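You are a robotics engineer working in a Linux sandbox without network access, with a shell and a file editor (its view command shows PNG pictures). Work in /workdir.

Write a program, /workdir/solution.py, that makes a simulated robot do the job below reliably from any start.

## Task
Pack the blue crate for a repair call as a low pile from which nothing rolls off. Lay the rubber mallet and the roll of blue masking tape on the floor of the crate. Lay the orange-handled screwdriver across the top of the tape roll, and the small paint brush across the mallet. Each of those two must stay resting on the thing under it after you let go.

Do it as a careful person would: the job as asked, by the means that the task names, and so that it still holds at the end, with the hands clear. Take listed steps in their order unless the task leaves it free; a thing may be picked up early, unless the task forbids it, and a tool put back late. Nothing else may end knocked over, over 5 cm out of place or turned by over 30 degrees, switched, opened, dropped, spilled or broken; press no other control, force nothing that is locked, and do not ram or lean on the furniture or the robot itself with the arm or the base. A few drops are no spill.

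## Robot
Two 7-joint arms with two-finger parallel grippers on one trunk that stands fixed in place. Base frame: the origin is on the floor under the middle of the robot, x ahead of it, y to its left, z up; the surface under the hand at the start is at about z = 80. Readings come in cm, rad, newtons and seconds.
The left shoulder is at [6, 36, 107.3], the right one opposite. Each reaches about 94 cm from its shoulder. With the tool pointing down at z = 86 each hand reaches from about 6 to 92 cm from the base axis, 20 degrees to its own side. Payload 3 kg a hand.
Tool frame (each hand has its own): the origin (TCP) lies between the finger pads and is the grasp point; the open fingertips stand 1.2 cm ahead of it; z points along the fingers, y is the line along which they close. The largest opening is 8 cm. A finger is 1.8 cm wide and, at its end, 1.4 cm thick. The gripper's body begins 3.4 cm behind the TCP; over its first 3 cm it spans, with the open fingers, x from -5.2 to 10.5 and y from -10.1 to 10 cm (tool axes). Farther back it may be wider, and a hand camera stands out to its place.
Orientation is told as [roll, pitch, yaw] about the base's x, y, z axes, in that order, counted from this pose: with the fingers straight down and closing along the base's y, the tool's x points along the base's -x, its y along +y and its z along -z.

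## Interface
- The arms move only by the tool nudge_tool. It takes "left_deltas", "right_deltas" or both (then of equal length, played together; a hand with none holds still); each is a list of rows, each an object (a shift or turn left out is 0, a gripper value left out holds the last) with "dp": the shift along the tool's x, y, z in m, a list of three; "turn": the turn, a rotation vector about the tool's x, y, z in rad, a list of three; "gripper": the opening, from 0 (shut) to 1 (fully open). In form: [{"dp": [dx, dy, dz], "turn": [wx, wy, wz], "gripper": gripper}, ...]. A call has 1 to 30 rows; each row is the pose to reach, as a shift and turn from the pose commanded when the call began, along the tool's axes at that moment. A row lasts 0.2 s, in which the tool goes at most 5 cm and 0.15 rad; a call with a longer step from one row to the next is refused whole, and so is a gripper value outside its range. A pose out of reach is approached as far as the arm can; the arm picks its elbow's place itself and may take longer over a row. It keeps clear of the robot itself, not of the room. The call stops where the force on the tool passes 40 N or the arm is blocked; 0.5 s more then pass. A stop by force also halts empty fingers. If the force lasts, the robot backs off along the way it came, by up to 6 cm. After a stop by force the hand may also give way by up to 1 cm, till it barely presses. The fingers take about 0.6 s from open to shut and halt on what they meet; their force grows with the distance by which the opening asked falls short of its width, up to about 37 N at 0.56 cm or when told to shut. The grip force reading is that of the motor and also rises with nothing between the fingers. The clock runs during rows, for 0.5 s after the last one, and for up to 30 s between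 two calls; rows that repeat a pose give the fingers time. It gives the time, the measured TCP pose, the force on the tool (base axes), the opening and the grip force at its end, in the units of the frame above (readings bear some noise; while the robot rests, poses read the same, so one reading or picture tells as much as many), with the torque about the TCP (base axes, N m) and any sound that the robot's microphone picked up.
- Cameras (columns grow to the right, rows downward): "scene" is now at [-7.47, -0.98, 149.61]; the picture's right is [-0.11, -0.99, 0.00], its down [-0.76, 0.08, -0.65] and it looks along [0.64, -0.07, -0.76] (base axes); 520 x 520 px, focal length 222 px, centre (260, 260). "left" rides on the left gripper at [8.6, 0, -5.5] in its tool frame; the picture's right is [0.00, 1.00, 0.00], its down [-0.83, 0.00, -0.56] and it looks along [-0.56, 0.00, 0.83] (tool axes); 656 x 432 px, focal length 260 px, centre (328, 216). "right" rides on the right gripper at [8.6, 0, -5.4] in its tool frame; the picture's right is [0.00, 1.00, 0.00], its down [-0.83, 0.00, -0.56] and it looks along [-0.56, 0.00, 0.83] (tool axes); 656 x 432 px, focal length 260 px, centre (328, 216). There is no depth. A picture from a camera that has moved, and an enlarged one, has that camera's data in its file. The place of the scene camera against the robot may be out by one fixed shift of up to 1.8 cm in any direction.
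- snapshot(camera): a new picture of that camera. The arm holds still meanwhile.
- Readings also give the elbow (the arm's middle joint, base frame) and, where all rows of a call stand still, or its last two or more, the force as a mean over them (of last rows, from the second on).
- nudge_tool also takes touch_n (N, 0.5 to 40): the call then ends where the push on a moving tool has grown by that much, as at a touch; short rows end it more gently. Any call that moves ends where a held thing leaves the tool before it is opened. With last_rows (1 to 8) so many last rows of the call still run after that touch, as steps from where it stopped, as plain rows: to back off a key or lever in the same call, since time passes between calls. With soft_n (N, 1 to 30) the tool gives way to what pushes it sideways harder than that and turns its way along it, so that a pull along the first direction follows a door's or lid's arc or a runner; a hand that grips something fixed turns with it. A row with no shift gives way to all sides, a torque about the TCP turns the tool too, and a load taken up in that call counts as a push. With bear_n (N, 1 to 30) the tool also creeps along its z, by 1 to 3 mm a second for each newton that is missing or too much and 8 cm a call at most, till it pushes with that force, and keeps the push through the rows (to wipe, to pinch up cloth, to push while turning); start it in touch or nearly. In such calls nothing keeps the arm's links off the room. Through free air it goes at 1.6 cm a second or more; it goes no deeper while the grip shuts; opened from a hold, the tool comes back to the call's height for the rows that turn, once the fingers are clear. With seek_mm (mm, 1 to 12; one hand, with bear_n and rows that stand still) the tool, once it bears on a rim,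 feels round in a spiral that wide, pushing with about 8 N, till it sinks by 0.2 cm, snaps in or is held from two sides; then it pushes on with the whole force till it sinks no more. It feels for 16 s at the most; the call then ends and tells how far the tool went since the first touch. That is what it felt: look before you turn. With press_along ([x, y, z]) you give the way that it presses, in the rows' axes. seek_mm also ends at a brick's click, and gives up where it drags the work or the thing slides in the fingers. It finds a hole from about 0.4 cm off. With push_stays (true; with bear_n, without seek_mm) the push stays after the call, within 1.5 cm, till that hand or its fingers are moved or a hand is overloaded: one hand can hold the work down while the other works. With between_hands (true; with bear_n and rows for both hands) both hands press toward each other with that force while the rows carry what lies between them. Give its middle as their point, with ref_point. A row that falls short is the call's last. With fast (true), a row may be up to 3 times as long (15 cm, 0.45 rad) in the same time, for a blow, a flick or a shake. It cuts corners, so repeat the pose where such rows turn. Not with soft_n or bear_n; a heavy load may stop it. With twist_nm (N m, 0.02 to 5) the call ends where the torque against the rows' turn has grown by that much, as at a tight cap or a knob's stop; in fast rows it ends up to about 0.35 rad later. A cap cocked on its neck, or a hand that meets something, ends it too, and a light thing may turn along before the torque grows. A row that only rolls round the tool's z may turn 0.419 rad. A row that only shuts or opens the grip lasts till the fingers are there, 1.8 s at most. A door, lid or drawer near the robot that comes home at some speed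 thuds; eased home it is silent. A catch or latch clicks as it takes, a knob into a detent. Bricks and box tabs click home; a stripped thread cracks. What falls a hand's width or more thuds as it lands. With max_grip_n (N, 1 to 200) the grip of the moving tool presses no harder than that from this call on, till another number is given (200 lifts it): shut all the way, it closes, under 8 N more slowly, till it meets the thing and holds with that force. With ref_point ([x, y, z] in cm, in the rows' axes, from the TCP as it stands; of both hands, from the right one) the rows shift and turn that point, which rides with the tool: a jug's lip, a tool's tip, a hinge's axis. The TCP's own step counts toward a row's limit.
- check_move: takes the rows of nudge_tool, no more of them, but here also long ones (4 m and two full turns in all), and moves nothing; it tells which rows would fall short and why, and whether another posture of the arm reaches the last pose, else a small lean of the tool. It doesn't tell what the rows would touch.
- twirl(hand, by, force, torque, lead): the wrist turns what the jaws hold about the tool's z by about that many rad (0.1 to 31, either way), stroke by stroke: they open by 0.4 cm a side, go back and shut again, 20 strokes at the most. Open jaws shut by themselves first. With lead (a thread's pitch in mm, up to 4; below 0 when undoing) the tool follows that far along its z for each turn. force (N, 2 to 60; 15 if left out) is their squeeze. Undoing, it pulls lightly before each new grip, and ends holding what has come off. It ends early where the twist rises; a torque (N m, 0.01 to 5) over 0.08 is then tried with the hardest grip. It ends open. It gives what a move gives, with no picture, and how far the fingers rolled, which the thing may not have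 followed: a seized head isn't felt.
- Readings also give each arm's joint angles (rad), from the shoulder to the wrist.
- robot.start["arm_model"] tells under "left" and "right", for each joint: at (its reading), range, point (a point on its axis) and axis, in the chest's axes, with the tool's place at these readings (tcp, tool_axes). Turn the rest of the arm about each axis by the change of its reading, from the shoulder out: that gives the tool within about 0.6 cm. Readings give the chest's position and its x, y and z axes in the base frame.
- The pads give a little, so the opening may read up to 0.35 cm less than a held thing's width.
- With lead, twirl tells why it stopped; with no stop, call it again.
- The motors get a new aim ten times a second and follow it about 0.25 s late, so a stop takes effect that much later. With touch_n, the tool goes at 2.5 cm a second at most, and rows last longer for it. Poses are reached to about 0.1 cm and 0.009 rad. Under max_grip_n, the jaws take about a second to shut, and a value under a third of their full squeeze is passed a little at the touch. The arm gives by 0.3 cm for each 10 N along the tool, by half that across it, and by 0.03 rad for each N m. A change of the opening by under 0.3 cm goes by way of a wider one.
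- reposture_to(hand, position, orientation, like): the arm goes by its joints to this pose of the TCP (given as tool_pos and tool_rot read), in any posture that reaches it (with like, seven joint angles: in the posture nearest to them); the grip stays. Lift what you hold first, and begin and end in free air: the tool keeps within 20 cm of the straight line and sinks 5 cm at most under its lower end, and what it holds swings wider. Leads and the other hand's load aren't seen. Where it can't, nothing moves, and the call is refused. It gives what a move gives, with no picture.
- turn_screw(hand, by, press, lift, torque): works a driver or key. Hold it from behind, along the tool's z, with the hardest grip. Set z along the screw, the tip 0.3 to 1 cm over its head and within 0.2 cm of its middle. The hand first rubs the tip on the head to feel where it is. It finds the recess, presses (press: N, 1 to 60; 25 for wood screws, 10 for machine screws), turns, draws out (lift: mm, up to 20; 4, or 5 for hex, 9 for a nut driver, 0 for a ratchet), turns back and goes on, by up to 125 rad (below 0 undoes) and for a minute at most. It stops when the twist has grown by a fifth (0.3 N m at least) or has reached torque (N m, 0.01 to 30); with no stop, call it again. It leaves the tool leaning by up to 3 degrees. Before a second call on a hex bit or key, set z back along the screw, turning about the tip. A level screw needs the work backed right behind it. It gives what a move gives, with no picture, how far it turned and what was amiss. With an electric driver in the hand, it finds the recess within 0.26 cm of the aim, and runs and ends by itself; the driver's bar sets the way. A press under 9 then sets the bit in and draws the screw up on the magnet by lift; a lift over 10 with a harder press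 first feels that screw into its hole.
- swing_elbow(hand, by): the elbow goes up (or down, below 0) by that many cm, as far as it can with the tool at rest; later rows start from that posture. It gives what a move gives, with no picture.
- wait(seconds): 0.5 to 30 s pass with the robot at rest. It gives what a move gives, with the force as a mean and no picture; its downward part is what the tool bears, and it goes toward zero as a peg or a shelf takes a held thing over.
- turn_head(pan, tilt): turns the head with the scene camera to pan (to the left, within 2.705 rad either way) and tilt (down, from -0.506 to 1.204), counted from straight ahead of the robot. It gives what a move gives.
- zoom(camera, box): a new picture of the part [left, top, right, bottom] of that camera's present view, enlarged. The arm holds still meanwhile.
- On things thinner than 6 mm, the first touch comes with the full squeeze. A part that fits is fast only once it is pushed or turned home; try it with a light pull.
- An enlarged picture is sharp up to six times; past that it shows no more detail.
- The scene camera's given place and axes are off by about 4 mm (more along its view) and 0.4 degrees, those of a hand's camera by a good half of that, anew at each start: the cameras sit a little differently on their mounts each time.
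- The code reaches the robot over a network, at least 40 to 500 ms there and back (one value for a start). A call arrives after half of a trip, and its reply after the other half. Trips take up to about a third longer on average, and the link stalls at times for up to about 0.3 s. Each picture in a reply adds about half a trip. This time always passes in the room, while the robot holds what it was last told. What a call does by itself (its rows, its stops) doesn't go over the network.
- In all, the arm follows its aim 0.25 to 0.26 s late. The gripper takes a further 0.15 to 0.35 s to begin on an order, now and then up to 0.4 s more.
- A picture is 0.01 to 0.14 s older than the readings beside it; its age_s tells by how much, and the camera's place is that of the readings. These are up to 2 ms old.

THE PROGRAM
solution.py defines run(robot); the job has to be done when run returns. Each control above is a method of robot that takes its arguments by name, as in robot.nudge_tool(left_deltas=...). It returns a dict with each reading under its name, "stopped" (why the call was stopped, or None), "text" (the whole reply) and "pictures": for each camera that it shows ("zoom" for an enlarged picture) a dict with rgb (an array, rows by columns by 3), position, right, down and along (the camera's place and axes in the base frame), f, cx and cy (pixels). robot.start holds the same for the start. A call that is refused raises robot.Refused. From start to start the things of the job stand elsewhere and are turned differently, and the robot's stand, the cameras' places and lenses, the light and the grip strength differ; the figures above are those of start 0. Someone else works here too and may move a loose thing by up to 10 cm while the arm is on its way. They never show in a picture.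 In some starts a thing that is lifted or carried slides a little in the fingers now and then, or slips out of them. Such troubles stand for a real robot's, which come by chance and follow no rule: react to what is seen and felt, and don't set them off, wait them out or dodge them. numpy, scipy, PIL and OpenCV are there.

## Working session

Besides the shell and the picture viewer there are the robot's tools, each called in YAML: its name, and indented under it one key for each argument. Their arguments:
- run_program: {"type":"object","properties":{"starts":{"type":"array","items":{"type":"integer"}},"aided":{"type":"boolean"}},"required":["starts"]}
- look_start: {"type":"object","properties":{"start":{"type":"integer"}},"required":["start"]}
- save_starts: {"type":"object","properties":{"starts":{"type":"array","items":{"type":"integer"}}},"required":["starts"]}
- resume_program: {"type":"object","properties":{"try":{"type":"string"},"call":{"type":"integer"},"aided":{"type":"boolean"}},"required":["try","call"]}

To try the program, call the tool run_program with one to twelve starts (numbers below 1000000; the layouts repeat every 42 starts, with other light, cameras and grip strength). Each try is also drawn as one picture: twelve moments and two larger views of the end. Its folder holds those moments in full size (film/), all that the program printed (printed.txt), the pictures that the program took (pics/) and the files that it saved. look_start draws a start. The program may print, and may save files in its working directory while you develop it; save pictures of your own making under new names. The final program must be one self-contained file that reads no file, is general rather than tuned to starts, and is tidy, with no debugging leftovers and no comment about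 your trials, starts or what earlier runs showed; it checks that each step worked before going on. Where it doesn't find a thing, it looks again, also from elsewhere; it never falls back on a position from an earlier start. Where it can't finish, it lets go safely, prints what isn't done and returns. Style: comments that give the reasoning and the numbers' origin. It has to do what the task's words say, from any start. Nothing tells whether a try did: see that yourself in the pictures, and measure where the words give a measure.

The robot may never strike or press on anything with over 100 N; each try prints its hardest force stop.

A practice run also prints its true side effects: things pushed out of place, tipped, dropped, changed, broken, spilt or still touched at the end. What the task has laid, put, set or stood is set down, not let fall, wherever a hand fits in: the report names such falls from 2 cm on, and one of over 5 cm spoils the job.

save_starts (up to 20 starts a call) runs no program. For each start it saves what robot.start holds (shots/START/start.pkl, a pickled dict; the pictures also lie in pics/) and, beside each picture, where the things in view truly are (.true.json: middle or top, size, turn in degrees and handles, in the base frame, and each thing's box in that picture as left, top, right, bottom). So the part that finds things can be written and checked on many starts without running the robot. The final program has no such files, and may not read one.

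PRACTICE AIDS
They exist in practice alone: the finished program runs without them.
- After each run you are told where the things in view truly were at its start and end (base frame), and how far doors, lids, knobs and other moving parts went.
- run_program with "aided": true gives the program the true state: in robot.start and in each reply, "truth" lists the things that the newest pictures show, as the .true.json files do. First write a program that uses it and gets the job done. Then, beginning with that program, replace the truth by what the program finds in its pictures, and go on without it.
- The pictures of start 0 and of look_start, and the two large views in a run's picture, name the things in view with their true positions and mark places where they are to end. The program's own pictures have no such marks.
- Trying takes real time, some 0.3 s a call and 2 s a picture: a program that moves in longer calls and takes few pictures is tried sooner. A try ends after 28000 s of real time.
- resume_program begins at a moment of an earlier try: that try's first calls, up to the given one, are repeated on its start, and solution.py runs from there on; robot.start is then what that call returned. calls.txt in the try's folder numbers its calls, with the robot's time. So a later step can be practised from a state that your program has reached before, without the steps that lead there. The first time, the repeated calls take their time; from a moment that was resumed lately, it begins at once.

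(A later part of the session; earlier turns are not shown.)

```bash
cd /workdir/dev; cat p2_vision.py
```

```text
# -------------------------------------------------------------------------------------- vision

def soft(value, width):
    return 0.5 + 0.5 * np.tanh(value / width)


def colour_cast(picture):
    """By how much (log of red over blue) the table looks warmer than usual, or None if little of it shows."""
    r, g, b = np.asarray(picture['rgb'], float)[::4, ::4].reshape(-1, 3).T
    blue = (b > r + 15) & (b > g + 8) & (b > 70)
    # Its blue measures -0.81 in neutral light. Some of any difference is sheen, so not all of it counts.
    return 0.8 * (np.median(np.log((r[blue] + 1) / b[blue])) + 0.81) if blue.mean() > 0.07 else None


class View:
    """A hand camera's picture as soft colour classes, with the hand itself masked out."""

    def __init__(self, picture, tool, opening, cast=0.0, mounting=(0.0, 0.0)):
        self.eye = picture['position'] + tool[:3, :2] @ mounting
        self.axes = np.array([picture['right'], picture['down'], picture['along']], float)
        self.f = picture['f']
        self.centre = np.array([picture['cx'], picture['cy']]) - 0.5  # array indices are pixel middles
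        rgb = picture['rgb'] * np.exp([-cast / 2, 0.0, cast / 2])
        r, g, b = cv2.split(cv2.GaussianBlur(rgb.astype(np.float32), (0, 0), 0.6))
        self.shade = np.log(g + 10)
        # Warmth reads about -0.3 on blue (and on the green floor, by the second term), 0 on black,
        # 0.15 on wood and 0.3 on yellow and orange, whatever the brightness; limits lie halfway.
        green = np.maximum(0, g - np.maximum(r, b)) / (g + 10)
        warmth = (r - b) / (r + b + 20) - green
        solid = soft(warmth + 0.12, 0.07)
        self.blue = (1 - solid) * (green < 0.05) * soft(b - 75, 15)  # lit blue: table, crate and tape
        light = np.maximum(soft(g - 135, 30), soft(warmth - 0.13, 0.05))
        vivid = soft(warmth - 0.18, 0.06)
        red = soft((r - g) / (r + g + 20) - 0.11, 0.04)
        self.classes = np.stack([1 - solid, solid * (1 - light), solid * light,
                                 vivid * (1 - red), vivid * red, solid, soft(0.09 - warmth, 0.06), 0.5 + 0 * solid])
        a = opening / 2
        finger = np.r_[corners((-1.05, 1.05), (a - 0.15, a + 1.6), (1.35, -0.8)),
                       corners((-1.4, 1.4), (a + 0.1, a + 3.1), (-3.6,))]
        mask = np.ones(r.shape, np.uint8)
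        for piece in (finger, finger * [1, -1, 1], corners((-5.2, 2.3), (-10.1, 10.1), (-3.4,))):
            hull = cv2.convexHull(self.project(apply(tool, piece)).astype(np.int32))
            cv2.fillConvexPoly(mask, hull, 0)
        mask[[0, 1, -2, -1], :] = mask[:, [0, 1, -2, -1]] = 0  # what falls outside is clipped to the border
        self.open = mask.astype(np.float32)

    def project(self, points):
        q = (points - self.eye) @ self.axes.T
        return self.centre + self.f * q[..., :2] / np.maximum(q[..., 2:], 1.0)  # a held tip may be behind the lens

    def pixels(self, points):
        """Row and column for each point, kept inside the picture."""
        at = self.project(points)
        return np.clip(at[..., 1], 0, self.open.shape[0] - 1), np.clip(at[..., 0], 0, self.open.shape[1] - 1)

    def sample(self, image, points):
        """The image, and whether the room is in view there, at a grid of points."""
        row, col = (v.astype(np.float32) for v in self.pixels(points))
        return cv2.remap(image, col, row, cv2.INTER_LINEAR), cv2.remap(self.open, col, row, cv2.INTER_LINEAR) > 0.99


class Outline:
    """The borders between a thing's colours as seen from `eye`, all in the thing's frame."""

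    def __init__(self, thing, eye, spacing=0.35):
        self.eye = eye
        self.cones = []  # nearest piece last, so that it covers the others
        points, normals, inside = [], [], []
        for colour, piece in sorted(thing.pieces, key=lambda p: -np.linalg.norm(p[1].mean(0) - eye)):
            ahead = unit(piece.mean(0) - eye)
            side = unit(np.cross(ahead, [0.6, 0.8, 0.05]))
            rays = piece - eye
            flat = rays @ np.array([side, np.cross(ahead, side)]).T / np.maximum(rays @ ahead, 0.1)[:, None]
            start = piece[cv2.convexHull(flat.astype(np.float32), returnPoints=False)[:, 0]]
            end = np.roll(start, -1, axis=0)
            planes = unit(np.cross(start - eye, end - eye))
            planes *= -np.sign(planes @ ahead)[:, None]
            self.cones.append((colour, planes))
            walked = np.r_[0, np.cumsum(np.linalg.norm(end - start, axis=1))]
            along = np.arange(spacing / 2, walked[-1], spacing)
            edge = np.searchsorted(walked, along) - 1
            points.append(start[edge] + unit(end - start)[edge] * (along - walked[edge])[:, None])
            normals.append(planes[edge])
            inside.append(np.full(len(edge), colour))
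        points, normals, inside = map(np.concatenate, (points, normals, inside))
        outside = self.colour_at(points + 0.15 * normals)
        keep = (self.colour_at(points - 0.15 * normals) == inside) & (outside != inside)
        keep &= (inside != ANY) & (outside != ANY) & (inside != SHINY) & ((inside != SOLID) | (outside == BACK))
        self.points, self.normals, self.inside, self.outside = points[keep], normals[keep], inside[keep], outside[keep]

    def colour_at(self, points):
        colour = np.full(len(points), BACK)
        for piece_colour, planes in self.cones:
            colour[((points - self.eye) @ planes.T).max(1) < 0] = piece_colour
        return colour

    def probes(self, stride):
        """Points on both sides of the borders, the colour due at each, and weights that sum to 1."""
        points = np.concatenate([(self.points + d * self.normals)[k % stride::stride]
                                 for k, d in enumerate((-0.7, -0.17, 0.35, 0.8))])
        colour = self.colour_at(points)
        points, colour = points[colour != ANY], colour[colour != ANY]
        weight = 1 / np.sqrt(np.bincount(colour)[colour])  # small coloured parts tell the most
        back = (colour == BACK) | (colour == SHINY)
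        weight[back] *= weight[~back].sum() / (weight[back].sum() + 1e-9)  # so that bare table scores nothing
        return points, colour, weight / (weight.sum() + 1e-9)


def agreement(view, poses, probes):
    """For each pose: how well the colours fit (-1 to 1; unseen probes add 0) and the share in view."""
    points, colour, weight = probes
    scores, shares = [], []
    for chunk in np.array_split(poses, len(poses) // 1500 + 1):
        row, col = (np.rint(v).astype(np.intp) for v in view.pixels(apply(chunk, points)))
        seen = view.open[row, col]
        scores.append((seen * (2 * view.classes[colour, row, col] - 1)) @ weight)
        shares.append(seen @ weight)
    return np.concatenate(scores), np.concatenate(shares)


def outline_in(view, thing, where):
    return Outline(thing, apply(inverse(where), [view.eye])[0])


Fit = namedtuple('Fit', 'pose quality share')  # how well the part in view fits (up to 1); the share in view


def fit_of(views, thing, where):
    """Two views disagree by the camera's own error, so then each may shift the thing by 0.25 cm."""
    play = corners((0, -0.25, 0.25), (0, -0.25, 0.25), (0,))[:1 if len(views) == 1 else 9]
    poses = shifted(np.tile(where, (len(play), 1, 1)), play)
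    score = share = 0.0
    for view in views:
        scores, shares = agreement(view, poses, outline_in(view, thing, where).probes(1))
        score, share = score + scores.max(), share + shares[scores.argmax()]
    return Fit(where, score / max(share, 1e-3), share / len(views))


def without(view, things):
    """The view with those of the things masked out that it shows within about 1 cm of where they are thought
    to be, since parts of them could pass for another. Its list `present` leaves out those that it shows gone."""
    masked, cover = copy.copy(view), np.zeros(view.open.shape, np.uint8)
    masked.present, play = [], pose(*combos(*[np.linspace(-0.8, 0.8, 5)] * 2))
    for thing in things:
        fit = fit_of([view], thing, likeliest([view], thing, play @ thing.pose, 1, thing.pose)[0])
        if fit.quality > 0.3 or fit.share < 0.4:
            masked.present.append(thing)
        if fit.quality > 0.3 and not isinstance(thing, Tape):  # the tape's thin ring passes for nothing else
            for _, piece in thing.pieces:
                points = apply(fit.pose, piece)
                hull = cv2.convexHull(view.project(points).astype(np.int32))
                margin = 0.6 * view.f / np.linalg.norm(points.mean(0) - view.eye)  # for the pose's error
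                cv2.polylines(cv2.fillConvexPoly(cover, hull, 1), [hull], True, 1, int(2 * margin) + 1)
    masked.open = view.open * (1 - cv2.dilate(cover * (view.classes[SOLID] > 0.4), np.ones((3, 3))))
    return masked


def border_misses(view, thing, where, reach):
    """Points and normals of the outline, how far the nearest colour border is from each, and weights."""
    outline = outline_in(view, thing, where)
    offsets = np.arange(-reach - 0.3, reach + 0.31, 0.05)
    row, col = view.pixels(apply(where, outline.points[:, None] + offsets[:, None] * outline.normals[:, None]))
    inner, outer = (ndimage.map_coordinates(view.classes, [colour[:, None] + 0 * row, row, col], order=1)
                    for colour in (outline.inside, outline.outside))
    seen = ndimage.minimum_filter1d(view.open[row.astype(np.intp), col.astype(np.intp)], 9, axis=1)
    step = -seen * ndimage.gaussian_filter1d(inner - outer, 2.0, order=1, axis=1)
    peak = np.argmax(step * np.exp(-0.5 * (offsets / reach) ** 2), axis=1)
    near = np.maximum(step, 0) * (np.abs(offsets - offsets[peak, None]) < 0.26)
    miss = near ** 2 @ offsets / ((near ** 2).sum(1) + 1e-9)
    # A clean border sums to 2. Neighbouring points share their errors, so each counts as good to 0.25 cm.
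    weight = seen[:, len(offsets) // 2] * (near.sum(1) / 2 / 0.25) ** 2
    return outline.points, outline.normals, miss, weight


def refine(views, thing, where, prior, spread, pivot=(0.0, 0.0, 0.0)):
    """Slide the outline onto the colour borders near it (least squares, stray borders weighted down).

    `spread` tells how far the pose may be from `prior`: along, then about, the thing's x, y and z
    at its point `pivot`.
    """
    stiffness, centre = np.diag(np.asarray(spread, float) ** -2), pose(*pivot)
    for reach in (1.2, 0.8, 0.5, 0.5, 0.3, 0.3):
        borders = [border_misses(view, thing, where, reach) for view in views]
        points, normals, miss, trust = map(np.concatenate, zip(*borders))
        slope = np.c_[normals, np.cross(points - pivot, normals)]
        off = inverse(prior @ centre) @ where @ centre
        off = np.r_[off[:3, 3], Rotation.from_matrix(off[:3, :3]).as_rotvec()]
        move = np.zeros(6)
        for scale in (reach / 2, reach / 3, reach / 4):
            weighted = slope.T * trust / (1 + ((miss - slope @ move) / scale) ** 2)
            move = np.linalg.solve(weighted @ slope + stiffness, weighted @ miss - stiffness @ off)
        where = where @ centre @ pose(*move[:3], *move[:2:-1]) @ inverse(centre)
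    return fit_of(views, thing, where)


def merit(fit):
    return fit.quality * np.sqrt(fit.share)


def likeliest(views, thing, poses, count, about=None):
    """The few poses, not alike, that fit the colours best. The outline is that of the pose `about`
    which they lie around, or else that from above."""
    if not len(poses):
        return []
    score = 0
    for view in views:
        outline = Outline(thing, np.array([0, 0, 60.0])) if about is None else outline_in(view, thing, about)
        score = score + agreement(view, poses, outline.probes(4))[0]
    best = []
    for _ in range(count):
        best.append(poses[np.argmax(score)])
        score[(gap(poses, best[-1]) < 1.5) & (angle_between(poses, best[-1]) < 0.25)] = -np.inf
    return best


def occupied(view, spots, height):
    """Each of the spots over which the view is not blue at this height, once for every heading."""
    row, col = (np.rint(v).astype(np.intp) for v in view.pixels(spots + [0, 0, height]))
    spots = spots[view.open[row, col] * view.classes[SOLID, row, col] > 0.3]
    index, yaw = combos(np.arange(len(spots)), around(60))
    return spots[index], yaw


def lying_at(view, thing, spots):
    """All ways in which the thing could lie flat with its key spot over one of the spots."""
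    spots, yaw = occupied(view, spots, thing.height + 1.0)
    x, y, z = spots.T
    return thing.lying(x - thing.key * np.cos(yaw), y - thing.key * np.sin(yaw), yaw, z)


def perched_at(view, thing, spots, crate):
    """All ways in which the thing could lie on the crate's rim: balanced on a wall, or across a corner."""
    def inside_by(points):
        return (RIM_INNER + 0.5 - np.abs(apply(inverse(crate), points)[..., :2])).min(-1)

    poses = lying_at(view, thing, spots[np.abs(inside_by(spots)) < 10.0] * [1, 1, 0] + [0, 0, RIM_Z])
    depth = inside_by(apply(poses, [(thing.balance, 0, 0)]))[:, 0]
    return poses[(depth > -2.0) & (depth < 6.0)]


def leaning_at(view, thing, spots, crate):
    """All ways in which the thing could have its foot on one of the spots and lean on the crate."""
    foot, radius = thing.foot
    feet, yaw = occupied(view, spots, radius)
    steps = np.arange(3.0, np.abs(thing.balls[:, 0] - foot).max() + 1.5, 0.25)
    plan = apply(inverse(crate) @ pose(*feet.T, yaw), np.outer(-np.sign(foot) * steps, (1, 0, 0)))
    wall = (np.abs(plan[..., :2]) < RIM_OUTER).all(-1) & (np.abs(plan[..., :2]) > RIM_INNER).any(-1)
    run = steps[wall.argmax(1)]
    # It lies on the rim, its axis about 1.5 cm higher, or if it is too short for that ends at the wall.
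    slope = np.minimum(np.arctan2(RIM_Z + 1.5 - feet[:, 2] - radius, run), np.arccos(run / steps[-1]))
    return (raised(pose(*feet.T, yaw, np.sign(foot) * slope), radius) @ pose(-foot))[wall.any(1) & (slope > 0.15)]


def rim_scores(view, centre, yaw, span, cell):
    """How well the rim's eight edges fit changes of shade, for crate centres on a square grid."""
    margin = int(round(span / cell))
    half = np.rint((RIM_OUTER + 1.0) / cell).astype(int) + margin
    u, v = np.meshgrid(*(np.arange(-h, h + 1) * cell for h in half), indexing='ij')
    points = apply(pose(*centre, RIM_Z, yaw), np.stack([u, v, 0 * u], -1))
    values, seen = view.sample(np.dstack([view.shade, view.blue]), points)
    lag = max(1, int(round(0.2 / cell)))
    total = 0
    for axis in (0, 1):
        shade, blue, known = (np.swapaxes(m, 0, axis) for m in (values[..., 0], values[..., 1], seen))
        rise = (np.roll(shade, -lag, 0) - np.roll(shade, lag, 0)) * np.roll(known, -lag, 0) * np.roll(known, lag, 0)
        # Averaging along the wall keeps long straight edges and wipes out slots and clutter.
        rise = np.tanh(ndimage.uniform_filter1d(rise, int(3 / cell), axis=1) / 0.25)
        length = int(2 * RIM_INNER[1 - axis] / cell) | 1
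        window = slice(half[1 - axis] - margin, half[1 - axis] + margin + 1)
        signed, plain, foreign = (ndimage.uniform_filter1d(m, length, axis=1)[:, window]
                                  for m in (rise, np.abs(rise), known * (1 - blue)))
        rows = half[axis] + np.arange(-margin, margin + 1)
        score = 0
        for side in (-1, 1):
            outer, inner = side * RIM_OUTER[axis] / cell, side * RIM_INNER[axis] / cell
            # The rim is blue and faces the light, so it is mostly brighter than what lies beside it.
            for line, offset in ((0.3 * plain - 0.7 * side * signed, outer), (0.3 * plain + 0.7 * side * signed, inner),
                                 (-1.5 * foreign, (outer + inner) / 2)):
                score = score + ndimage.shift(line, (-offset, 0), order=1)[rows]
        total = total + np.swapaxes(score, 0, axis)
    return total / 8


def fit_crate(views, about, turns, span, cell, loyalty=0.0):
    """The crate's best pose within `span` and these turns of the pose `about`, and its score.

    `loyalty` is the score that a move of 1 cm must gain; it holds what the views leave open.
    """
    best = (about, -np.inf)
    for turn in turns:
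        score = sum(rim_scores(view, about[:2, 3], yaw_of(about) + turn, span, cell) for view in views)
        u, v = np.meshgrid(*[(np.arange(len(score)) - len(score) // 2) * cell] * 2, indexing='ij')
        score = score - loyalty * (u ** 2 + v ** 2 + (15 * turn) ** 2)
        if score.max() > best[1]:
            best = (about @ pose(yaw=turn) @ pose(u.flat[score.argmax()], v.flat[score.argmax()]), score.max())
    return best


def refine_crate(views, about):
    return fit_crate(views, about, np.radians(np.arange(-2.0, 2.1, 0.5)), 1.6, 0.1, loyalty=0.015)[0]


def measure_table(left, right):
    """The table's near, right and left edge and the pile's front and right end, from two high views."""
    xs, ys = np.arange(35, 125, 0.5), np.arange(-80, 70, 0.5)
    points = np.stack([*np.meshgrid(xs, ys, indexing='ij'), np.full((len(xs), len(ys)), TABLE_Z)], -1)

    def profile(view, image, x_range, y_range, axis):
        """The mean of the image along a strip of the table, for each x (axis 0) or y (axis 1)."""
        value, seen = view.sample(image, points)
        seen &= ((points[..., :2] >= [x_range[0], y_range[0]]) & (points[..., :2] <= [x_range[1], y_range[1]])).all(-1)
        return (value * seen).sum(1 - axis) / np.maximum(seen.sum(1 - axis), 1)

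    def onset(values, places, depth):
        """Where the values step up and stay up for `depth` cm."""
        n = int(2 * depth)
        sums = np.r_[0, np.cumsum(np.r_[np.zeros(n), values, np.zeros(n)])]
        return places[np.argmax((sums[2 * n:] - 2 * sums[n:-n] + sums[:-2 * n])[:len(values)])]

    y_left = onset(profile(left, left.blue, (58, 90), (0, 70), 1)[::-1], ys[::-1], 8)
    y_right = onset(profile(right, right.blue, (58, 90), (-80, -20), 1), ys, 8)
    near = onset(profile(left, left.blue, (35, 80), (y_left - 14, y_left - 2), 0)
                 + profile(right, right.blue, (35, 80), (y_right + 2, y_right + 14), 0), xs, 8)
    front = onset(profile(left, 1 - left.blue, (85, 125), (y_left - 35, y_left - 8), 0), xs, 12)
    end = onset(profile(right, 1 - right.blue, (front + 1, front + 9), (y_right + 2, y_right + 45), 1), ys, 8)
    return near, y_right, y_left, front - 1.0, end - 1.0  # the pile's round parts bulge by about 1 cm
```

```bash
cd /workdir/dev; sed -n 1,340p p4_job.py
```

```text
# -------------------------------------------------------------------------------------- moving

ELBOW_UP = [0.0, 0.0, 0.0, 2.0, 0.0, 1.0, 0.0]  # joint angles


class Arm:
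    """One arm with its hand and camera."""

    def __init__(self, robot, side):
        self.robot, self.side = robot, side
        self.name = 'left' if side == 1 else 'right'
        self.thing = None  # what it holds,
        self.held = None   # the tool's pose in that thing's frame,
        self.width = 0.0   # how wide the thing is there,
        self.tries = 0     # and how often it has tried to put it aside
        self.casts = []    # of its camera's pictures so far
        self.mounting = np.zeros(2)  # by which its camera sits off its stated place, along the tool's x and y
        self.read(robot.start)

    def read(self, reply):
        self.tool = pose(*reply[f'{self.name}_tool_pos'], *reply[f'{self.name}_tool_rot'][::-1]) @ DOWN
        self.opening = reply[f'{self.name}_opening']
        self.reply = reply

    def crooked(self):
        """Over many moves the elbow drifts sideways (joint 3), until the shoulder runs into its stop."""
        return abs(self.reply[f'{self.name}_joint angles'][2]) > 0.6

    def straighten(self):
        position, orientation = (self.reply[f'{self.name}_tool_{part}'] for part in ('pos', 'rot'))
        self.read(self.robot.reposture_to(hand=self.name, position=position, orientation=orientation, like=ELBOW_UP))

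    def play(self, rows, **options):
        reply = self.robot.nudge_tool(**{f'{self.name}_deltas': rows}, **options)
        self.read(reply)
        return reply['stopped']

    def follow(self, path, step=3.0, **options):
        """Go through the poses in rows of at most `step` cm; returns why the arm stopped early, or None."""
        poses, last = [], self.tool
        for goal in path:
            count = max(distance(goal, last) / step, angle_between(goal, last) / min(0.12, 0.04 * step + 0.02))
            if count > 0.5 or goal is path[-1] or len(path) == 1:
                poses += list(blend(last, goal, np.linspace(0, 1, int(count) + 2)[1:]))
                last = goal
        for first in range(0, len(poses), 30):
            if distance(poses[first], self.tool) > 4.9 or angle_between(poses[first], self.tool) > 0.148:
                return 'fell short'  # a row may not be longer than 5 cm and 0.15 rad
            moves = inverse(self.tool) @ np.array(poses[first:first + 30])
            shifts, turns = moves[:, :3, 3] / 100, Rotation.from_matrix(moves[:, :3, :3]).as_rotvec()
            rows = [{'dp': shift, 'turn': turn} for shift, turn in zip(shifts.tolist(), turns.tolist())]
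            stopped = self.play(rows, **options)
            if stopped:
                return stopped
        return None

    def feel(self, goal, touch_n=4.0, step=0.5):
        """Go straight to the goal, slowly, unless something is touched; returns whether it was."""
        return bool(self.follow([goal], step, touch_n=touch_n))

    def grip(self, opening):
        self.play([{'gripper': float(np.clip(opening / 8.0, 0, 1))}])

    def holding(self):
        return abs(self.opening - self.width) < min(0.5 + 0.1 * self.width, 0.55 * self.width)

    def let_go(self):
        self.grip(self.opening + RELEASE)
        self.thing = None

    def look(self):
        picture = self.robot.snapshot(camera=self.name)['pictures'][self.name]
        self.casts += filter(None, [colour_cast(picture)])
        return View(picture, self.tool, self.opening, np.mean(self.casts or [0.0]), self.mounting)


# ----------------------------------------------------------------------------------------- job

# How far a fit may stray from its first guess: along, then about, the thing's x, y and z.
LYING = (3.0, 3.0, 0.12, 0.02, 0.04, 0.4)
LOOSE = (3.0, 3.0, 0.8, 0.15, 0.3, 0.4)
LEANING = (0.5, 1.0, 0.3, 0.15, 0.05, 0.1)
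RESTING = (3.0, 3.0, 0.2, 0.08, 0.3, 0.4)
MOST_MOVES = 40     # four will do if nothing goes wrong
MOST_SEARCHES = 8   # for one thing


class Setback(Exception):
    """A step did not work; the job looks again and plans anew."""


class Unfinished(Exception):
    """The job cannot be done."""


class Job:
    def __init__(self, robot):
        self.robot = robot
        self.arms = {side: Arm(robot, side) for side in SIDES}
        self.room = Room()
        self.side = -1  # of the arm at work
        self.mirror = None
        self.home = None  # where the crate stood at first
        self.sake = None  # the thing for whose sake it was moved aside
        self.balance_point = Brush.balance
        self.laid = set()  # things last set down at their goal, not dropped there
        self.handled = set()
        self.refuted = {thing: [] for thing in self.room.things}  # poses at which a close look did not show it
        self.layings = dict.fromkeys(self.room.things, 0)
        self.searches = dict.fromkeys(self.room.things, 0)

    # ---- getting about

    def go(self, arm, path):
        stopped = arm.follow(path, 4.0)
        self.check_hold(arm)
        if stopped or distance(path[-1], arm.tool) > 2.5:
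            raise self.failure(path[-1], f'the {arm.name} arm did not get where it was sent')

    def travel(self, arm, goal, exactly=True):
        """Take the empty hand through free air to the goal, or else to the nearest pose to it that is safe."""
        if arm.tool[2, 3] < HOVER_Z - 1.0:
            self.rise(arm)
        self.go(arm, [*self.room.free_path(arm.side, arm.tool, goal), *([goal] if exactly else [])])

    def carry(self, arm, tool):
        """Take the held thing to 5 cm over this tool pose, or as much higher as the way there demands."""
        end = hover_over(raised(tool, 5.0), arm.tool[2, 3])
        path = self.room.free_path(arm.side, arm.tool, end, arm.thing, arm.held)
        self.go(arm, [hover_over(arm.tool, path[0, 2, 3]), *path, hover_over(tool, path[-1, 2, 3])])

    def rise(self, arm, height=HOVER_Z):
        """Straight up: gently while among the things, and no further if the hand catches on something."""
        clear = raised(arm.tool, 3.0)
        caught = arm.feel(clear, 12.0) or clear[2, 3] < height and arm.follow([hover_over(clear, height)], 1.5)
        self.check_hold(arm)
        if caught:
            raise Setback(f'the {arm.name} hand caught on something as it rose')

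    def park(self, arm):
        """Beside the table, clear of the other arm's work."""
        spot = pose(36.0, 58.0 * arm.side, 114.0) @ DOWN
        if gap(arm.tool, spot) > 2.0:
            self.travel(arm, spot, exactly=False)
        if arm.crooked():
            arm.straighten()

    def take_arm(self, side):
        self.side = side
        self.park(self.arms[-side])
        if self.arms[side].crooked():
            self.park(self.arms[side])
        return self.arms[side]

    def check_hold(self, arm):
        if arm.thing is not None and not arm.holding():
            thing, arm.thing = arm.thing, None
            thing.pose = None
            raise Setback(f'the {thing.name} slipped out of the fingers')

    # ---- seeing

    def survey(self):
        """Look at the table from high over its left, right and middle; find its edges, crate and things."""
        views = []
        for side, y in ((1, 30.0), (-1, -46.0)):
            arm = self.arms[side]
            arm.grip(8.0)
            self.travel(arm, pose(54.0, y, 118.0) @ DOWN)
            views.append(arm.look())
        room = self.room
        room.near, room.right, room.left, room.pile_front, room.pile_end = measure_table(*views)
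        arm = self.take_arm(-1)
        middle = (room.near + room.pile_front) / 2 - 2.0, (room.right + room.left) / 2
        self.travel(arm, pose(middle[0] - 15.0, middle[1], 126.0) @ DOWN, exactly=False)
        views.append(arm.look())
        rough = fit_crate(views, pose(*middle, FLOOR_Z), np.radians(np.arange(0, 180, 1.5)), 26.0, 0.4)[0]
        room.crate = self.home = refine_crate(views, rough)
        for thing in room.things:
            fits = [fit for view in views for fit in self.search([self.unexplained(view, thing)], thing)]
            self.accept(thing, fits)

    def calibrate(self, arm):
        """A camera may sit 0.6 cm off its stated place, which two views of a thing would take for a change of
        its height. Look at a thing from three sides and find the shift with which the views agree."""
        for thing in sorted(self.room.known(), key=lambda thing: gap(thing.pose, pose(62.0, 36.0 * arm.side)))[:2]:
            rows, places = [], []
            for turn in (-1.4, 0.0, 1.4):
                if self.track([self.look_down(arm, thing.pose, turn)], thing):
                    rows += list(np.c_[np.eye(2), -arm.tool[:2, :2]])
                    places += list(thing.pose[:2, 3])
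            if len(rows) == 6:
                answer = np.linalg.lstsq(rows, places, rcond=None)[0]
                if np.abs(rows @ answer - places).max() < 0.25:  # or else someone has moved it meanwhile
                    thing.pose[:2, 3], arm.mounting = answer[:2], answer[2:]
                    return

    def recheck_crate(self, view):
        """From high over it: follow the crate if it has been moved, and what it holds with it."""
        room, before = self.room, self.room.crate
        still = fit_crate([view], before, np.radians([-1.5, 0, 1.5]), 1.2, 0.4)[1]
        moved, score = fit_crate([view], before, np.radians(np.arange(-36, 37, 1.5)), 12.0, 0.4)
        if score > max(1.5 * still, 0.25):
            room.move_crate(refine_crate([view], moved))
        else:  # one view is no better than all those before it
            room.crate = blend(before, refine_crate([view], before), [0.5])[0]

    def unexplained(self, view, thing):
        return without(view, self.room.known(but=thing))

    def fit_near(self, views, thing, about):
        """The best fit close to this pose. On top of another thing it may have tipped."""
        if self.room.lies_flat(thing, about):
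            flat = self.room.flat(thing, about)
            return refine(views, thing, flat, flat, LYING)
        x, y, yaw, pitch = combos(np.arange(-1.5, 1.6, 0.5), np.arange(-1.0, 1.1, 0.5), (-0.12, 0, 0.12),
                                  np.arange(-0.45, 0.46, 0.15))
        guesses = likeliest(views, thing, about @ pose(x, y, 0, yaw, pitch), 2, about)
        return max((refine(views, thing, guess, about, RESTING) for guess in guesses), key=merit)

    def search(self, views, thing, near=None):
        """Fits for the thing anywhere in the last view, or within 18 cm of the pose `near`."""
        room, view, fits = self.room, views[-1], []
        spots = room.spots(0.5, -3.0)
        if near is not None:
            spots = spots[np.linalg.norm(spots[:, :2] - apply(near, [(thing.key, 0, 0)])[:, :2], axis=1) < 18.0]
        for guess in likeliest([view], thing, lying_at(view, thing, spots), 3):
            fit = refine([view], thing, guess, guess, LYING)
            # If it lies on something it is nearer the camera, on the same line of sight.
            sight = view.eye - fit.pose[:3, 3]
            lift = room.rest(thing, fit.pose, view.present)[2, 3] - fit.pose[2, 3]
            rest = room.rest(thing, shifted(fit.pose, sight * lift / sight[2]), view.present)
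            resting = fit if len(views) == 1 and room.lies_flat(thing, rest) else self.fit_near(views, thing, rest)
            beneath = len(views) == 1 and fit.quality > resting.quality + 0.15  # the other may be the one on top
            fits.append(fit if beneath else resting)
        if thing in self.handled:  # it may have fallen onto the rim, or across it
            for guess in likeliest([view], thing, perched_at(view, thing, spots, room.crate), 2):
                fits.append(self.fit_near(views, thing, guess))
        if thing in self.handled and thing.foot:
            spots = spots[(spots[:, :2] - spots[:1, :2]) % 1.0 @ [1, 1] < 0.1]  # every cm will do
            for guess in likeliest([view], thing, leaning_at(view, thing, spots, room.crate), 2):
                fits.append(refine(views, thing, guess, guess, LEANING))
        return [fit for fit in fits if fit.share > 0.5 / len(views)]

    def accept(self, thing, fits, least=0.42):
        """Take the best fit as the thing's pose if it is good; in full view true things score 0.5 and more."""
        best = max(fits, key=merit, default=None)
        good = best is not None and best.quality > 0.45 and merit(best) > least
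        if good:
            thing.pose = best.pose
        return good

    def track(self, views, thing):
        """Find the thing near where it is thought to be; returns False if the views show that it is gone."""
        views = [self.unexplained(view, thing) for view in views]
        best = self.fit_near(views, thing, thing.pose)
        if best.share < (0.35 if best.quality > 0.62 else 0.15):  # too little is in view to know better
            return True
        if best.quality < 0.62:
            # It may have been moved, or lean against something; either must fit clearly better.
            moved = [fit for fit in self.search(views, thing, thing.pose) if merit(fit) > max(merit(best) + 0.05, 0.42)]
            best = max([best] + moved, key=merit)
            aslant = max((refine(views, thing, guess, guess, LOOSE) for guess in thing.tipped(best.pose)), key=merit)
            sunk = aslant.pose[2, 3] < self.room.rest(thing, aslant.pose, views[-1].present)[2, 3] - 0.7
            best = aslant if aslant.quality > best.quality + 0.12 and not sunk else best
        return self.accept(thing, [best], 0.28)

    def recheck(self, things, views):
        for thing in things:
            if not self.track(views, thing):
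                thing.pose = None

    def look_down(self, arm, where, turn=0.0):
        """A picture of this place, with the camera toward the shoulder unless turned. From z = 112
        the middle of the free view lies 7 cm past the hand."""
        bearing = np.arctan2(where[1, 3] - 36.0 * arm.side, where[0, 3] - 6.0)
        self.travel(arm, pose(*where[:2, 3], 112.0, bearing + turn) @ pose(-7.0) @ DOWN, exactly=False)
        return arm.look()

    def find(self, thing):
        """Look for a lost thing: first over the crate, then from all over the table."""
        room = self.room
        self.searches[thing] += 1
        if self.searches[thing] > MOST_SEARCHES:
            raise Unfinished(f'the {thing.name} cannot be got hold of')
        xs, ys = combos((room.near + 14.0, room.near + 36.0), np.linspace(room.right + 10.0, room.left - 10.0, 4))
        places = [room.crate] + sorted(pose(xs, ys), key=lambda p: min(gap(p, arm.tool) for arm in self.arms.values()))
        fits = []
        for turn in (0.0, -1.5):
            for place in places:
                arm = self.take_arm(1 if place[1, 3] > 5.0 else -1)
                arm.grip(8.0)
                view = self.look_down(arm, place, turn * arm.side)
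                if place is places[0]:
                    self.recheck_crate(view)
                view = self.unexplained(view, thing)
                found = self.search([view], thing)
                aslant = [refine([view], thing, fit.pose, fit.pose, LOOSE) for fit in found if fit.quality < 0.6]
                found += [fit for fit in aslant if thing.lowest(fit.pose) > room.surface(fit.pose) - 0.6]
                for fit in found:  # it must fit all the better where fits have proved false before
                    doubt = 0.15 * sum(gap(fit.pose, wrong) < 3.0 for wrong in self.refuted[thing])
                    fits.append(fit._replace(quality=fit.quality - doubt))
                if max(map(merit, fits), default=0) > thing.sure:
                    break
            if self.accept(thing, fits):
                return
        raise Unfinished(f'the {thing.name} is nowhere to be seen')

    def see_held(self, arm, view):
        """Measure how the thing sits in the fingers, where it may have slid, sunk or swung."""
        thing, last = arm.thing, arm.tool @ inverse(arm.held)
        sideways = np.linalg.norm(np.cross(unit(view.eye - arm.tool[:3, 3]), last[:3, 0]))
        slide = thing.slide * np.clip((sideways - 0.3) / 0.2, 0.1, 1.0)  # seen end-on, a slide does not show
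        x, pitch = combos(np.linspace(-2, 2, 13) * slide, np.arange(-0.6, 0.61, 0.1))
        swings = last @ pose(*arm.held[:3, 3]) @ pose(x, pitch=pitch) @ pose(*-arm.held[:3, 3])
        guess = likeliest([view], thing, swings, 1, last)[0]
        spread = (slide, 0.3, 1.0, 0.04, 0.2, 0.04)  # it can only move in the plane of the pads
        stayed, slid = (refine([view], thing, p, p, spread, (inverse(p) @ arm.tool)[:3, 3]) for p in (last, guess))
        fit = slid if slid.quality > stayed.quality + 0.15 else stayed
        thing.pose = fit.pose if fit.quality > thing.sure - 0.2 else last  # seen edge-on, the tape's ring fits anywhere
        arm.held = inverse(thing.pose) @ arm.tool

    # ---- handling

    def failure(self, tool, reason):
        """A setback that is put down to this tool pose."""
        self.room.failures.append(tool)
        return Setback(reason)

    def come_down(self, arm, thing, tool, opening):
        """Bring the hand to 5 cm over a tool pose planned for the thing, looking on the way.

        Returns the small level move that the looks call for.
        """
        planned = thing.pose
        hover = hover_over(raised(tool, 6.0))
        self.travel(arm, hover)
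        arm.grip(opening)
        for close in (False, True):
            view = arm.look()
```

```bash
cd /workdir/dev; sed -n 340,680p p4_job.py
```

```text
            view = arm.look()
            if not self.track([view], thing):
                self.refuted[thing].append(thing.pose)
                thing.pose = None
                raise Setback(f'the {thing.name} is not where it was')
            change = thing.moved_from(planned)
            if gap(thing.pose, planned) > 2.0 or abs(yaw_of(change)) > 0.15 or abs((thing.pose - planned)[2, 3]) > 0.8:
                raise Setback(f'the {thing.name} lies elsewhere now')
            cost = self.room.hand_cost(arm.side, (change @ tool)[None], opening, self.room.others(thing), slack=1.0)
            if cost[0] >= IMPOSSIBLE:
                raise self.failure(tool, f'there is less room for the hand at the {thing.name} than it seemed')
            if not close and (arm.follow([change @ hover]) or arm.feel(raised(change @ tool, 5.0))):
                raise self.failure(tool, f'the hand touched something over the {thing.name}')
        return change

    def pick(self, arm, thing, plan):
        change = self.come_down(arm, thing, plan.tool, plan.opening)
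        tool = change @ plan.tool
        if arm.feel(raised(tool, 3.5)) or arm.feel(tool, 3.0, 0.35):
            if arm.tool[2, 3] > tool[2, 3] + 3.0:
                raise self.failure(tool, f'the hand touched something on its way down to the {thing.name}')
            arm.follow([raised(arm.tool, 0.2)])  # the fingertips met what it lies on
        arm.grip(0.0)
        arm.width = plan.width
        if not arm.holding():
            arm.grip(plan.opening)
            raise self.failure(tool, f'the fingers missed the {thing.name}')
        self.laid.discard(thing)
        higher = max(0.0, arm.tool[2, 3] - tool[2, 3] - 0.5)  # than it seemed, since it was caught all the same
        arm.thing, arm.width, arm.tries = thing, arm.opening, 0
        arm.held = inverse(raised(change @ plan.gripped, higher)) @ arm.tool

    def aim(self, arm, goals, costs, loyalty):
        """The tool's and the held thing's pose at the best of the goals."""
        cost, tool, goal = self.room.places(arm.side, arm.thing, goals, costs, arm.held[None], arm.width,
                                            slack=0.7, now=arm.tool, loyalty=loyalty)
        if cost[0] >= IMPOSSIBLE:
            raise Setback(f'the {arm.thing.name} cannot be put there as it is held')
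        return tool[0], goal[0]

    def put(self, arm, goals_now, final):
        """Carry the held thing to the best of the goals, lower it until it bears, and let go."""
        thing, room = arm.thing, self.room
        support = thing.support if final else None
        self.rise(arm, height=0.0)
        self.see_held(arm, arm.look())  # it must not hang lower than reckoned as it crosses the rim
        tool, goal = self.aim(arm, *goals_now(), loyalty=0.5)
        for _ in range(3):
            self.carry(arm, tool)
            view = arm.look()
            self.see_held(arm, view)
            self.see_below(view, support)
            tool, goal = self.aim(arm, *goals_now(), loyalty=3.0)
            if gap(tool, arm.tool) < 2.0 and angle_between(tool, arm.tool) < 0.12:
                break
        else:
            raise Setback(f'the {thing.name} does not stay still in the fingers')
        # If it sits otherwise in the fingers than it seems it touches early; that will do for a stop.
        leeway = 1.5 if final else 4.0
        if arm.follow([hover_over(tool, arm.tool[2, 3])]) or arm.feel(raised(tool, leeway + 1.0)):
            self.check_hold(arm)
            raise self.failure(tool, f'the {thing.name} or the hand touched something on the way down')
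        view = arm.look()
        self.see_held(arm, view)
        goal = self.see_below(view, support) @ goal
        self.touch_down(arm, goal, leeway)
        thing.pose = arm.tool @ inverse(arm.held)
        if support is room.mallet:
            self.balance(arm)
        arm.let_go()
        thing.pose = pose(*thing.pose[:3, 3], yaw_of(thing.pose), pitch_of(thing.pose))

    def see_below(self, view, support):
        """Look at the support past the held thing; returns the small move by which it was off."""
        if support is None:
            return np.eye(4)
        before = support.pose
        fit = refine([self.unexplained(view, support)], support, before, before, (0.5, 0.5, 0.05, 0.01, 0.01, 0.03))
        if fit.quality < 0.25 and fit.share > 0.4:
            support.pose = None
            raise Setback(f'the {support.name} is not where it was laid')
        support.pose = fit.pose
        return support.moved_from(before)

    def touch_down(self, arm, goal, leeway):
        """Lower the held thing onto its goal, in rows so short that it meets it with a few newtons."""
        thing, tool = arm.thing, goal @ arm.held
        early = arm.feel(raised(tool, 1.2)) and arm.tool[2, 3] > tool[2, 3] + leeway
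        touched = not early and arm.feel(raised(tool, -leeway), thing.touch_n, 0.06 * thing.touch_n)
        self.check_hold(arm)
        if not touched:
            raise self.failure(tool, f'the {thing.name} did not come down where it should')

    def balance(self, arm):
        """With the brush touching the shaft both are at one depth, so the camera's own error cancels:
        measure where the shaft crosses under it, and slide it until that is its centre of mass."""
        brush, mallet = arm.thing, self.room.mallet
        for _ in range(4):
            view = arm.look()
            self.see_below(view, mallet)
            height = apply(mallet.pose, [(crossing(brush.pose, mallet.pose)[1], 0, BRUSH_RISE)])[0, 2]
            guess = raised(brush.pose, height - brush.pose[2, 3])
            brush.pose = refine([view], brush, guess, guess, (0.5, 0.3, 0.03, 0.03, 0.1, 0.04)).pose
            error = self.balance_point - crossing(brush.pose, mallet.pose)[0]
            if abs(error) < 0.08:
                return
            shift = -np.clip(error, -1.0, 1.0) * brush.pose[:3, 0] * [1, 1, 0]
            arm.follow([shifted(arm.tool, shift)])
            brush.pose = shifted(brush.pose, shift)

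    def drag(self, arm, stop):
        """Slide the held thing over the surface to the stop, or until it meets something, and let go."""
        thing = arm.thing
        arm.feel(raised(stop @ arm.held, 0.1), 12.0)
        thing.pose = arm.tool @ inverse(arm.held)
        arm.let_go()

    def stroke(self, arm, thing, plan):
        change = self.come_down(arm, thing, plan.start, 0.0)
        start, end = change @ plan.start, change @ plan.end
        if arm.feel(raised(start, 3.0)):
            raise self.failure(start, f'the hand touched something over the {thing.name}')
        pressing = arm.feel(raised(start, -0.2), 2.0, 0.2)
        end[2, 3] += arm.tool[2, 3] - start[2, 3]
        if pressing:
            arm.follow([end], 0.35, bear_n=thing.stroke_n, press_along=(-arm.tool[2, :3]).tolist())
        else:
            arm.feel(end, 15.0, 0.4)
        thing.pose = change @ plan.result

    def haul(self, arm, plan):
        """Slide the crate slowly, so that the pile in it stays, and see where it has got to."""
        room = self.room
        self.travel(arm, hover_over(plan.start))
        arm.grip(0.0)
        if arm.feel(plan.start):
            raise self.failure(plan.start, 'the fingertips touched the rim')
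        slack = 1.2 * unit(plan.shift)  # between the fingertips and the wall
        arm.feel(shifted(plan.start, plan.shift + slack), 25.0)
        room.move_crate(shifted(room.crate, ((arm.tool - plan.start)[:3, 3] - slack) * [1, 1, 0]))
        arm.follow([shifted(arm.tool, -slack)])
        self.rise(arm)
        arm.grip(8.0)
        view = self.look_down(arm, room.crate)
        self.recheck_crate(view)
        self.recheck(filter(room.holds, room.things), [view])

    def look_back(self, arm, thing):
        """Rise from the thing just left, and see how it lies."""
        self.rise(arm)
        arm.grip(8.0)
        views = [arm.look()]
        if self.room.holds(thing):  # a second view, from the side, shows heights and slopes
            views.append(self.look_down(arm, thing.pose))
            self.recheck_crate(views[-1])
        elif tilt_of(arm.tool) > 0.3:  # a leaning hand looks past it
            views = [self.look_down(arm, thing.pose)]
        beside = [other for other in self.room.known(but=thing) if other not in self.laid and apart(thing, other) < 2.0]
        self.recheck((*beside, thing), views)  # it may have pushed its neighbours along

    # ---- the whole

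    def goals(self, thing):
        """Where the thing may end, and by how much each place is worse than the best."""
        goals, costs = goals_for(self.room, thing, self.mirror, self.laid)
        return goals, costs - (costs.min() if costs.min() < IMPOSSIBLE else 0.0)

    def in_place(self, thing):
        room, where = self.room, thing.pose
        if thing not in self.laid or not room.holds(thing) or thing.support and not room.holds(thing.support):
            return False
        if thing.support and where[2, 3] < FLOOR_Z + 2.2:
            return False
        if thing is room.screwdriver:
            # It stays with the tape's middle under x = -5.2 to -1.5; from 0.33 rad on its tip is on the floor.
            x, y, _ = apply(inverse(pose(*where[:3, 3], yaw_of(where))), [room.tape.pose[:3, 3]])[0]
            return -6.0 < x < -0.7 and abs(y) < 2.0 and -0.12 < pitch_of(where) < 0.28
        if thing is room.brush:  # from 0.4 rad on an end rests on the floor
            on_brush, on_mallet = crossing(where, room.mallet.pose)
            level = abs(pitch_of(where)) < 0.3 or self.layings[thing] >= 4
            return abs(on_brush - thing.balance) < 2.0 and -6.0 < on_mallet < 8.0 and level
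        # Far off its plan it would leave too little room for the rest, unless its load is on it already.
        later = self.laid.intersection(room.things[room.things.index(thing) + 1:])
        astray = thing.astray(floor_goal(room, thing, self.mirror))
        good_enough = any(other.support is thing for other in later) or self.layings[thing] >= 3
        return room.lies_flat(thing, where) and (astray < (3.5 if later else 2.0) or good_enough)

    def undone(self):
        return [thing for thing in self.room.things if not self.in_place(thing)]

    def crate_aside(self):
        """It may end 5 cm out of place; 1 cm of that is kept for the error of seeing."""
        return self.home is not None and gap(self.home, self.room.crate) > 4.0

    def next_move(self):
        """The thing to move next, and how: the first that is not in place, but before it any that lies
        astray in the crate, and before that whatever blocks it. The crate goes back as soon as it can."""
        room, undone = self.room, self.undone()
        if self.crate_aside() and (self.sake in self.laid or not undone):
            back = plan_haul(room, (self.home - room.crate)[:3, 3])
            if cost_of(back) < IMPOSSIBLE:
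                return self.sake, back
            if not undone:
                raise Unfinished('the crate cannot be pulled back')
        thing = ([thing for thing in undone if room.holds(thing)] or undone[:1])[-1]

        def plan():
            return plan_move(room, thing, *self.goals(thing), ready=thing is undone[0])

        move = plan()
        other = blocker(room, thing, move, plan)
        if other is not None:
            other = next((load for load in self.laid if load.support is other and load is not thing), other)
            aside = plan_stopover(room, other, *self.goals(other), room.stops(other, avoiding=thing))
            if cost_of(aside) < IMPOSSIBLE:
                return other, aside
        move = plan_making_room(room, thing, move, plan) or move
        if move is None:
            thing.pose = None  # it may lie otherwise than it seemed
            raise Setback(f'the {thing.name} lies where neither hand can get at it')
        return thing, move

    def advance(self):
        """Make one move toward the finished pile, and see what came of it."""
        thing, plan = self.next_move()
        arm, before = self.take_arm(plan.side), thing.pose
        if isinstance(plan, Haul):
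            self.sake = thing
            self.haul(arm, plan)
            return
        self.handled.add(thing)
        if isinstance(plan, Stroke):
            self.stroke(arm, thing, plan)
        else:
            self.pick(arm, thing, plan)
            if plan.stop is None:
                self.put(arm, lambda: self.goals(thing), final=True)
                self.laid.add(thing)
                self.layings[thing] += 1
            elif plan.firm:
                self.put(arm, lambda: (plan.stop[None], np.zeros(1)), final=False)
            else:
                self.drag(arm, plan.stop)
        self.look_back(arm, thing)
        if thing.pose is None:
            raise Setback(f'the {thing.name} is not where it was left')
        if isinstance(plan, Stroke) and thing.astray(before) < 1.0:
            raise self.failure(plan.start, f'the {thing.name} did not follow the stroke')
        if thing is self.room.brush and thing in self.laid and abs(pitch_of(thing.pose)) > 0.3:
            self.balance_point += 0.2 * np.sign(pitch_of(thing.pose))  # the shaft must go toward the end that sank

    def put_aside(self, arm):
        """Put the held thing down on a free spot."""
        thing, room = arm.thing, self.room
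        thing.pose = arm.tool @ inverse(arm.held)
        stops = room.stops(thing)
        costs = 0.05 * gap(stops, arm.tool) + 3.0 * (room.surface(stops) > TABLE_Z) + room.edge_cost(thing, stops)
        self.put(arm, lambda: (stops, costs), final=False)
        self.look_back(arm, thing)

    def shed(self, arm):
        """The last resort, as for a thing that has swung and hangs: lower it right here until it bears."""
        arm.feel(raised(arm.tool, TABLE_Z - arm.tool[2, 3]))
        arm.thing.pose = None
        arm.let_go()

    def free_hands(self):
        """After a setback: put down what is held, and rise."""
        for arm in self.arms.values():
            if arm.thing is not None:
                arm.tries += 1
                if arm.tries <= 2:
                    self.put_aside(arm)
                else:
                    self.shed(arm)
            if arm.tool[2, 3] < HOVER_Z - 1.0:
                self.rise(arm)

    def inspect(self):
        """A last look at the whole pile, from two sides."""
        arm = self.take_arm(-1)
        views = [self.look_down(arm, self.room.crate, turn) for turn in (1.2, 0.0)]
        self.recheck_crate(views[-1])
        self.recheck(self.room.things, views)

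    def done(self):
        return not self.undone() and not self.crate_aside()

    def pack(self):
        self.survey()
        room, failures, uncalibrated = self.room, 0, list(SIDES)
        for _ in range(MOST_MOVES):
            try:
                self.free_hands()
                while uncalibrated:
                    self.calibrate(self.take_arm(uncalibrated.pop()))
                if len(room.failures) > failures:  # the crate may no longer stand where it was seen
                    failures = len(room.failures)
                    self.recheck_crate(self.look_down(self.take_arm(self.side), room.crate))
                for thing in room.things:
                    if thing.pose is None:
                        self.find(thing)
                if not self.laid:
                    self.mirror = best_mirror(room)
                if not self.done():
                    self.advance()
                if self.done():
                    self.inspect()
                    if self.done():
                        return
            except Setback as setback:
                print(f'Trying again: {setback}.')
        raise Unfinished('too many setbacks')

    def leave(self):
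        """Set down whatever is still held, and take both hands clear."""
        for arm in self.arms.values():
            try:
                if arm.thing is not None:
                    self.shed(arm)
                self.park(arm)
            except (Setback, self.robot.Refused) as reason:
                print(f'The {arm.name} arm stays where it is: {reason}.')


def crossing(brush, mallet):
    """Where the two long axes cross, seen from above: as x of the brush and as x of the mallet."""
    return np.linalg.lstsq(np.c_[brush[:2, 0], -mallet[:2, 0]], mallet[:2, 3] - brush[:2, 3], rcond=None)[0]


def run(robot):
    job = Job(robot)
    try:
        job.pack()
        print('Packed: mallet and tape on the floor of the crate, screwdriver on the tape, brush on the mallet.')
    except (Unfinished, Setback, robot.Refused) as reason:
        left = [thing.name for thing in job.undone()] + ['crate'] * job.crate_aside()
        print(f"Not finished: {reason}. Not in place: {', '.join(left)}.")
    finally:
        job.leave()
```

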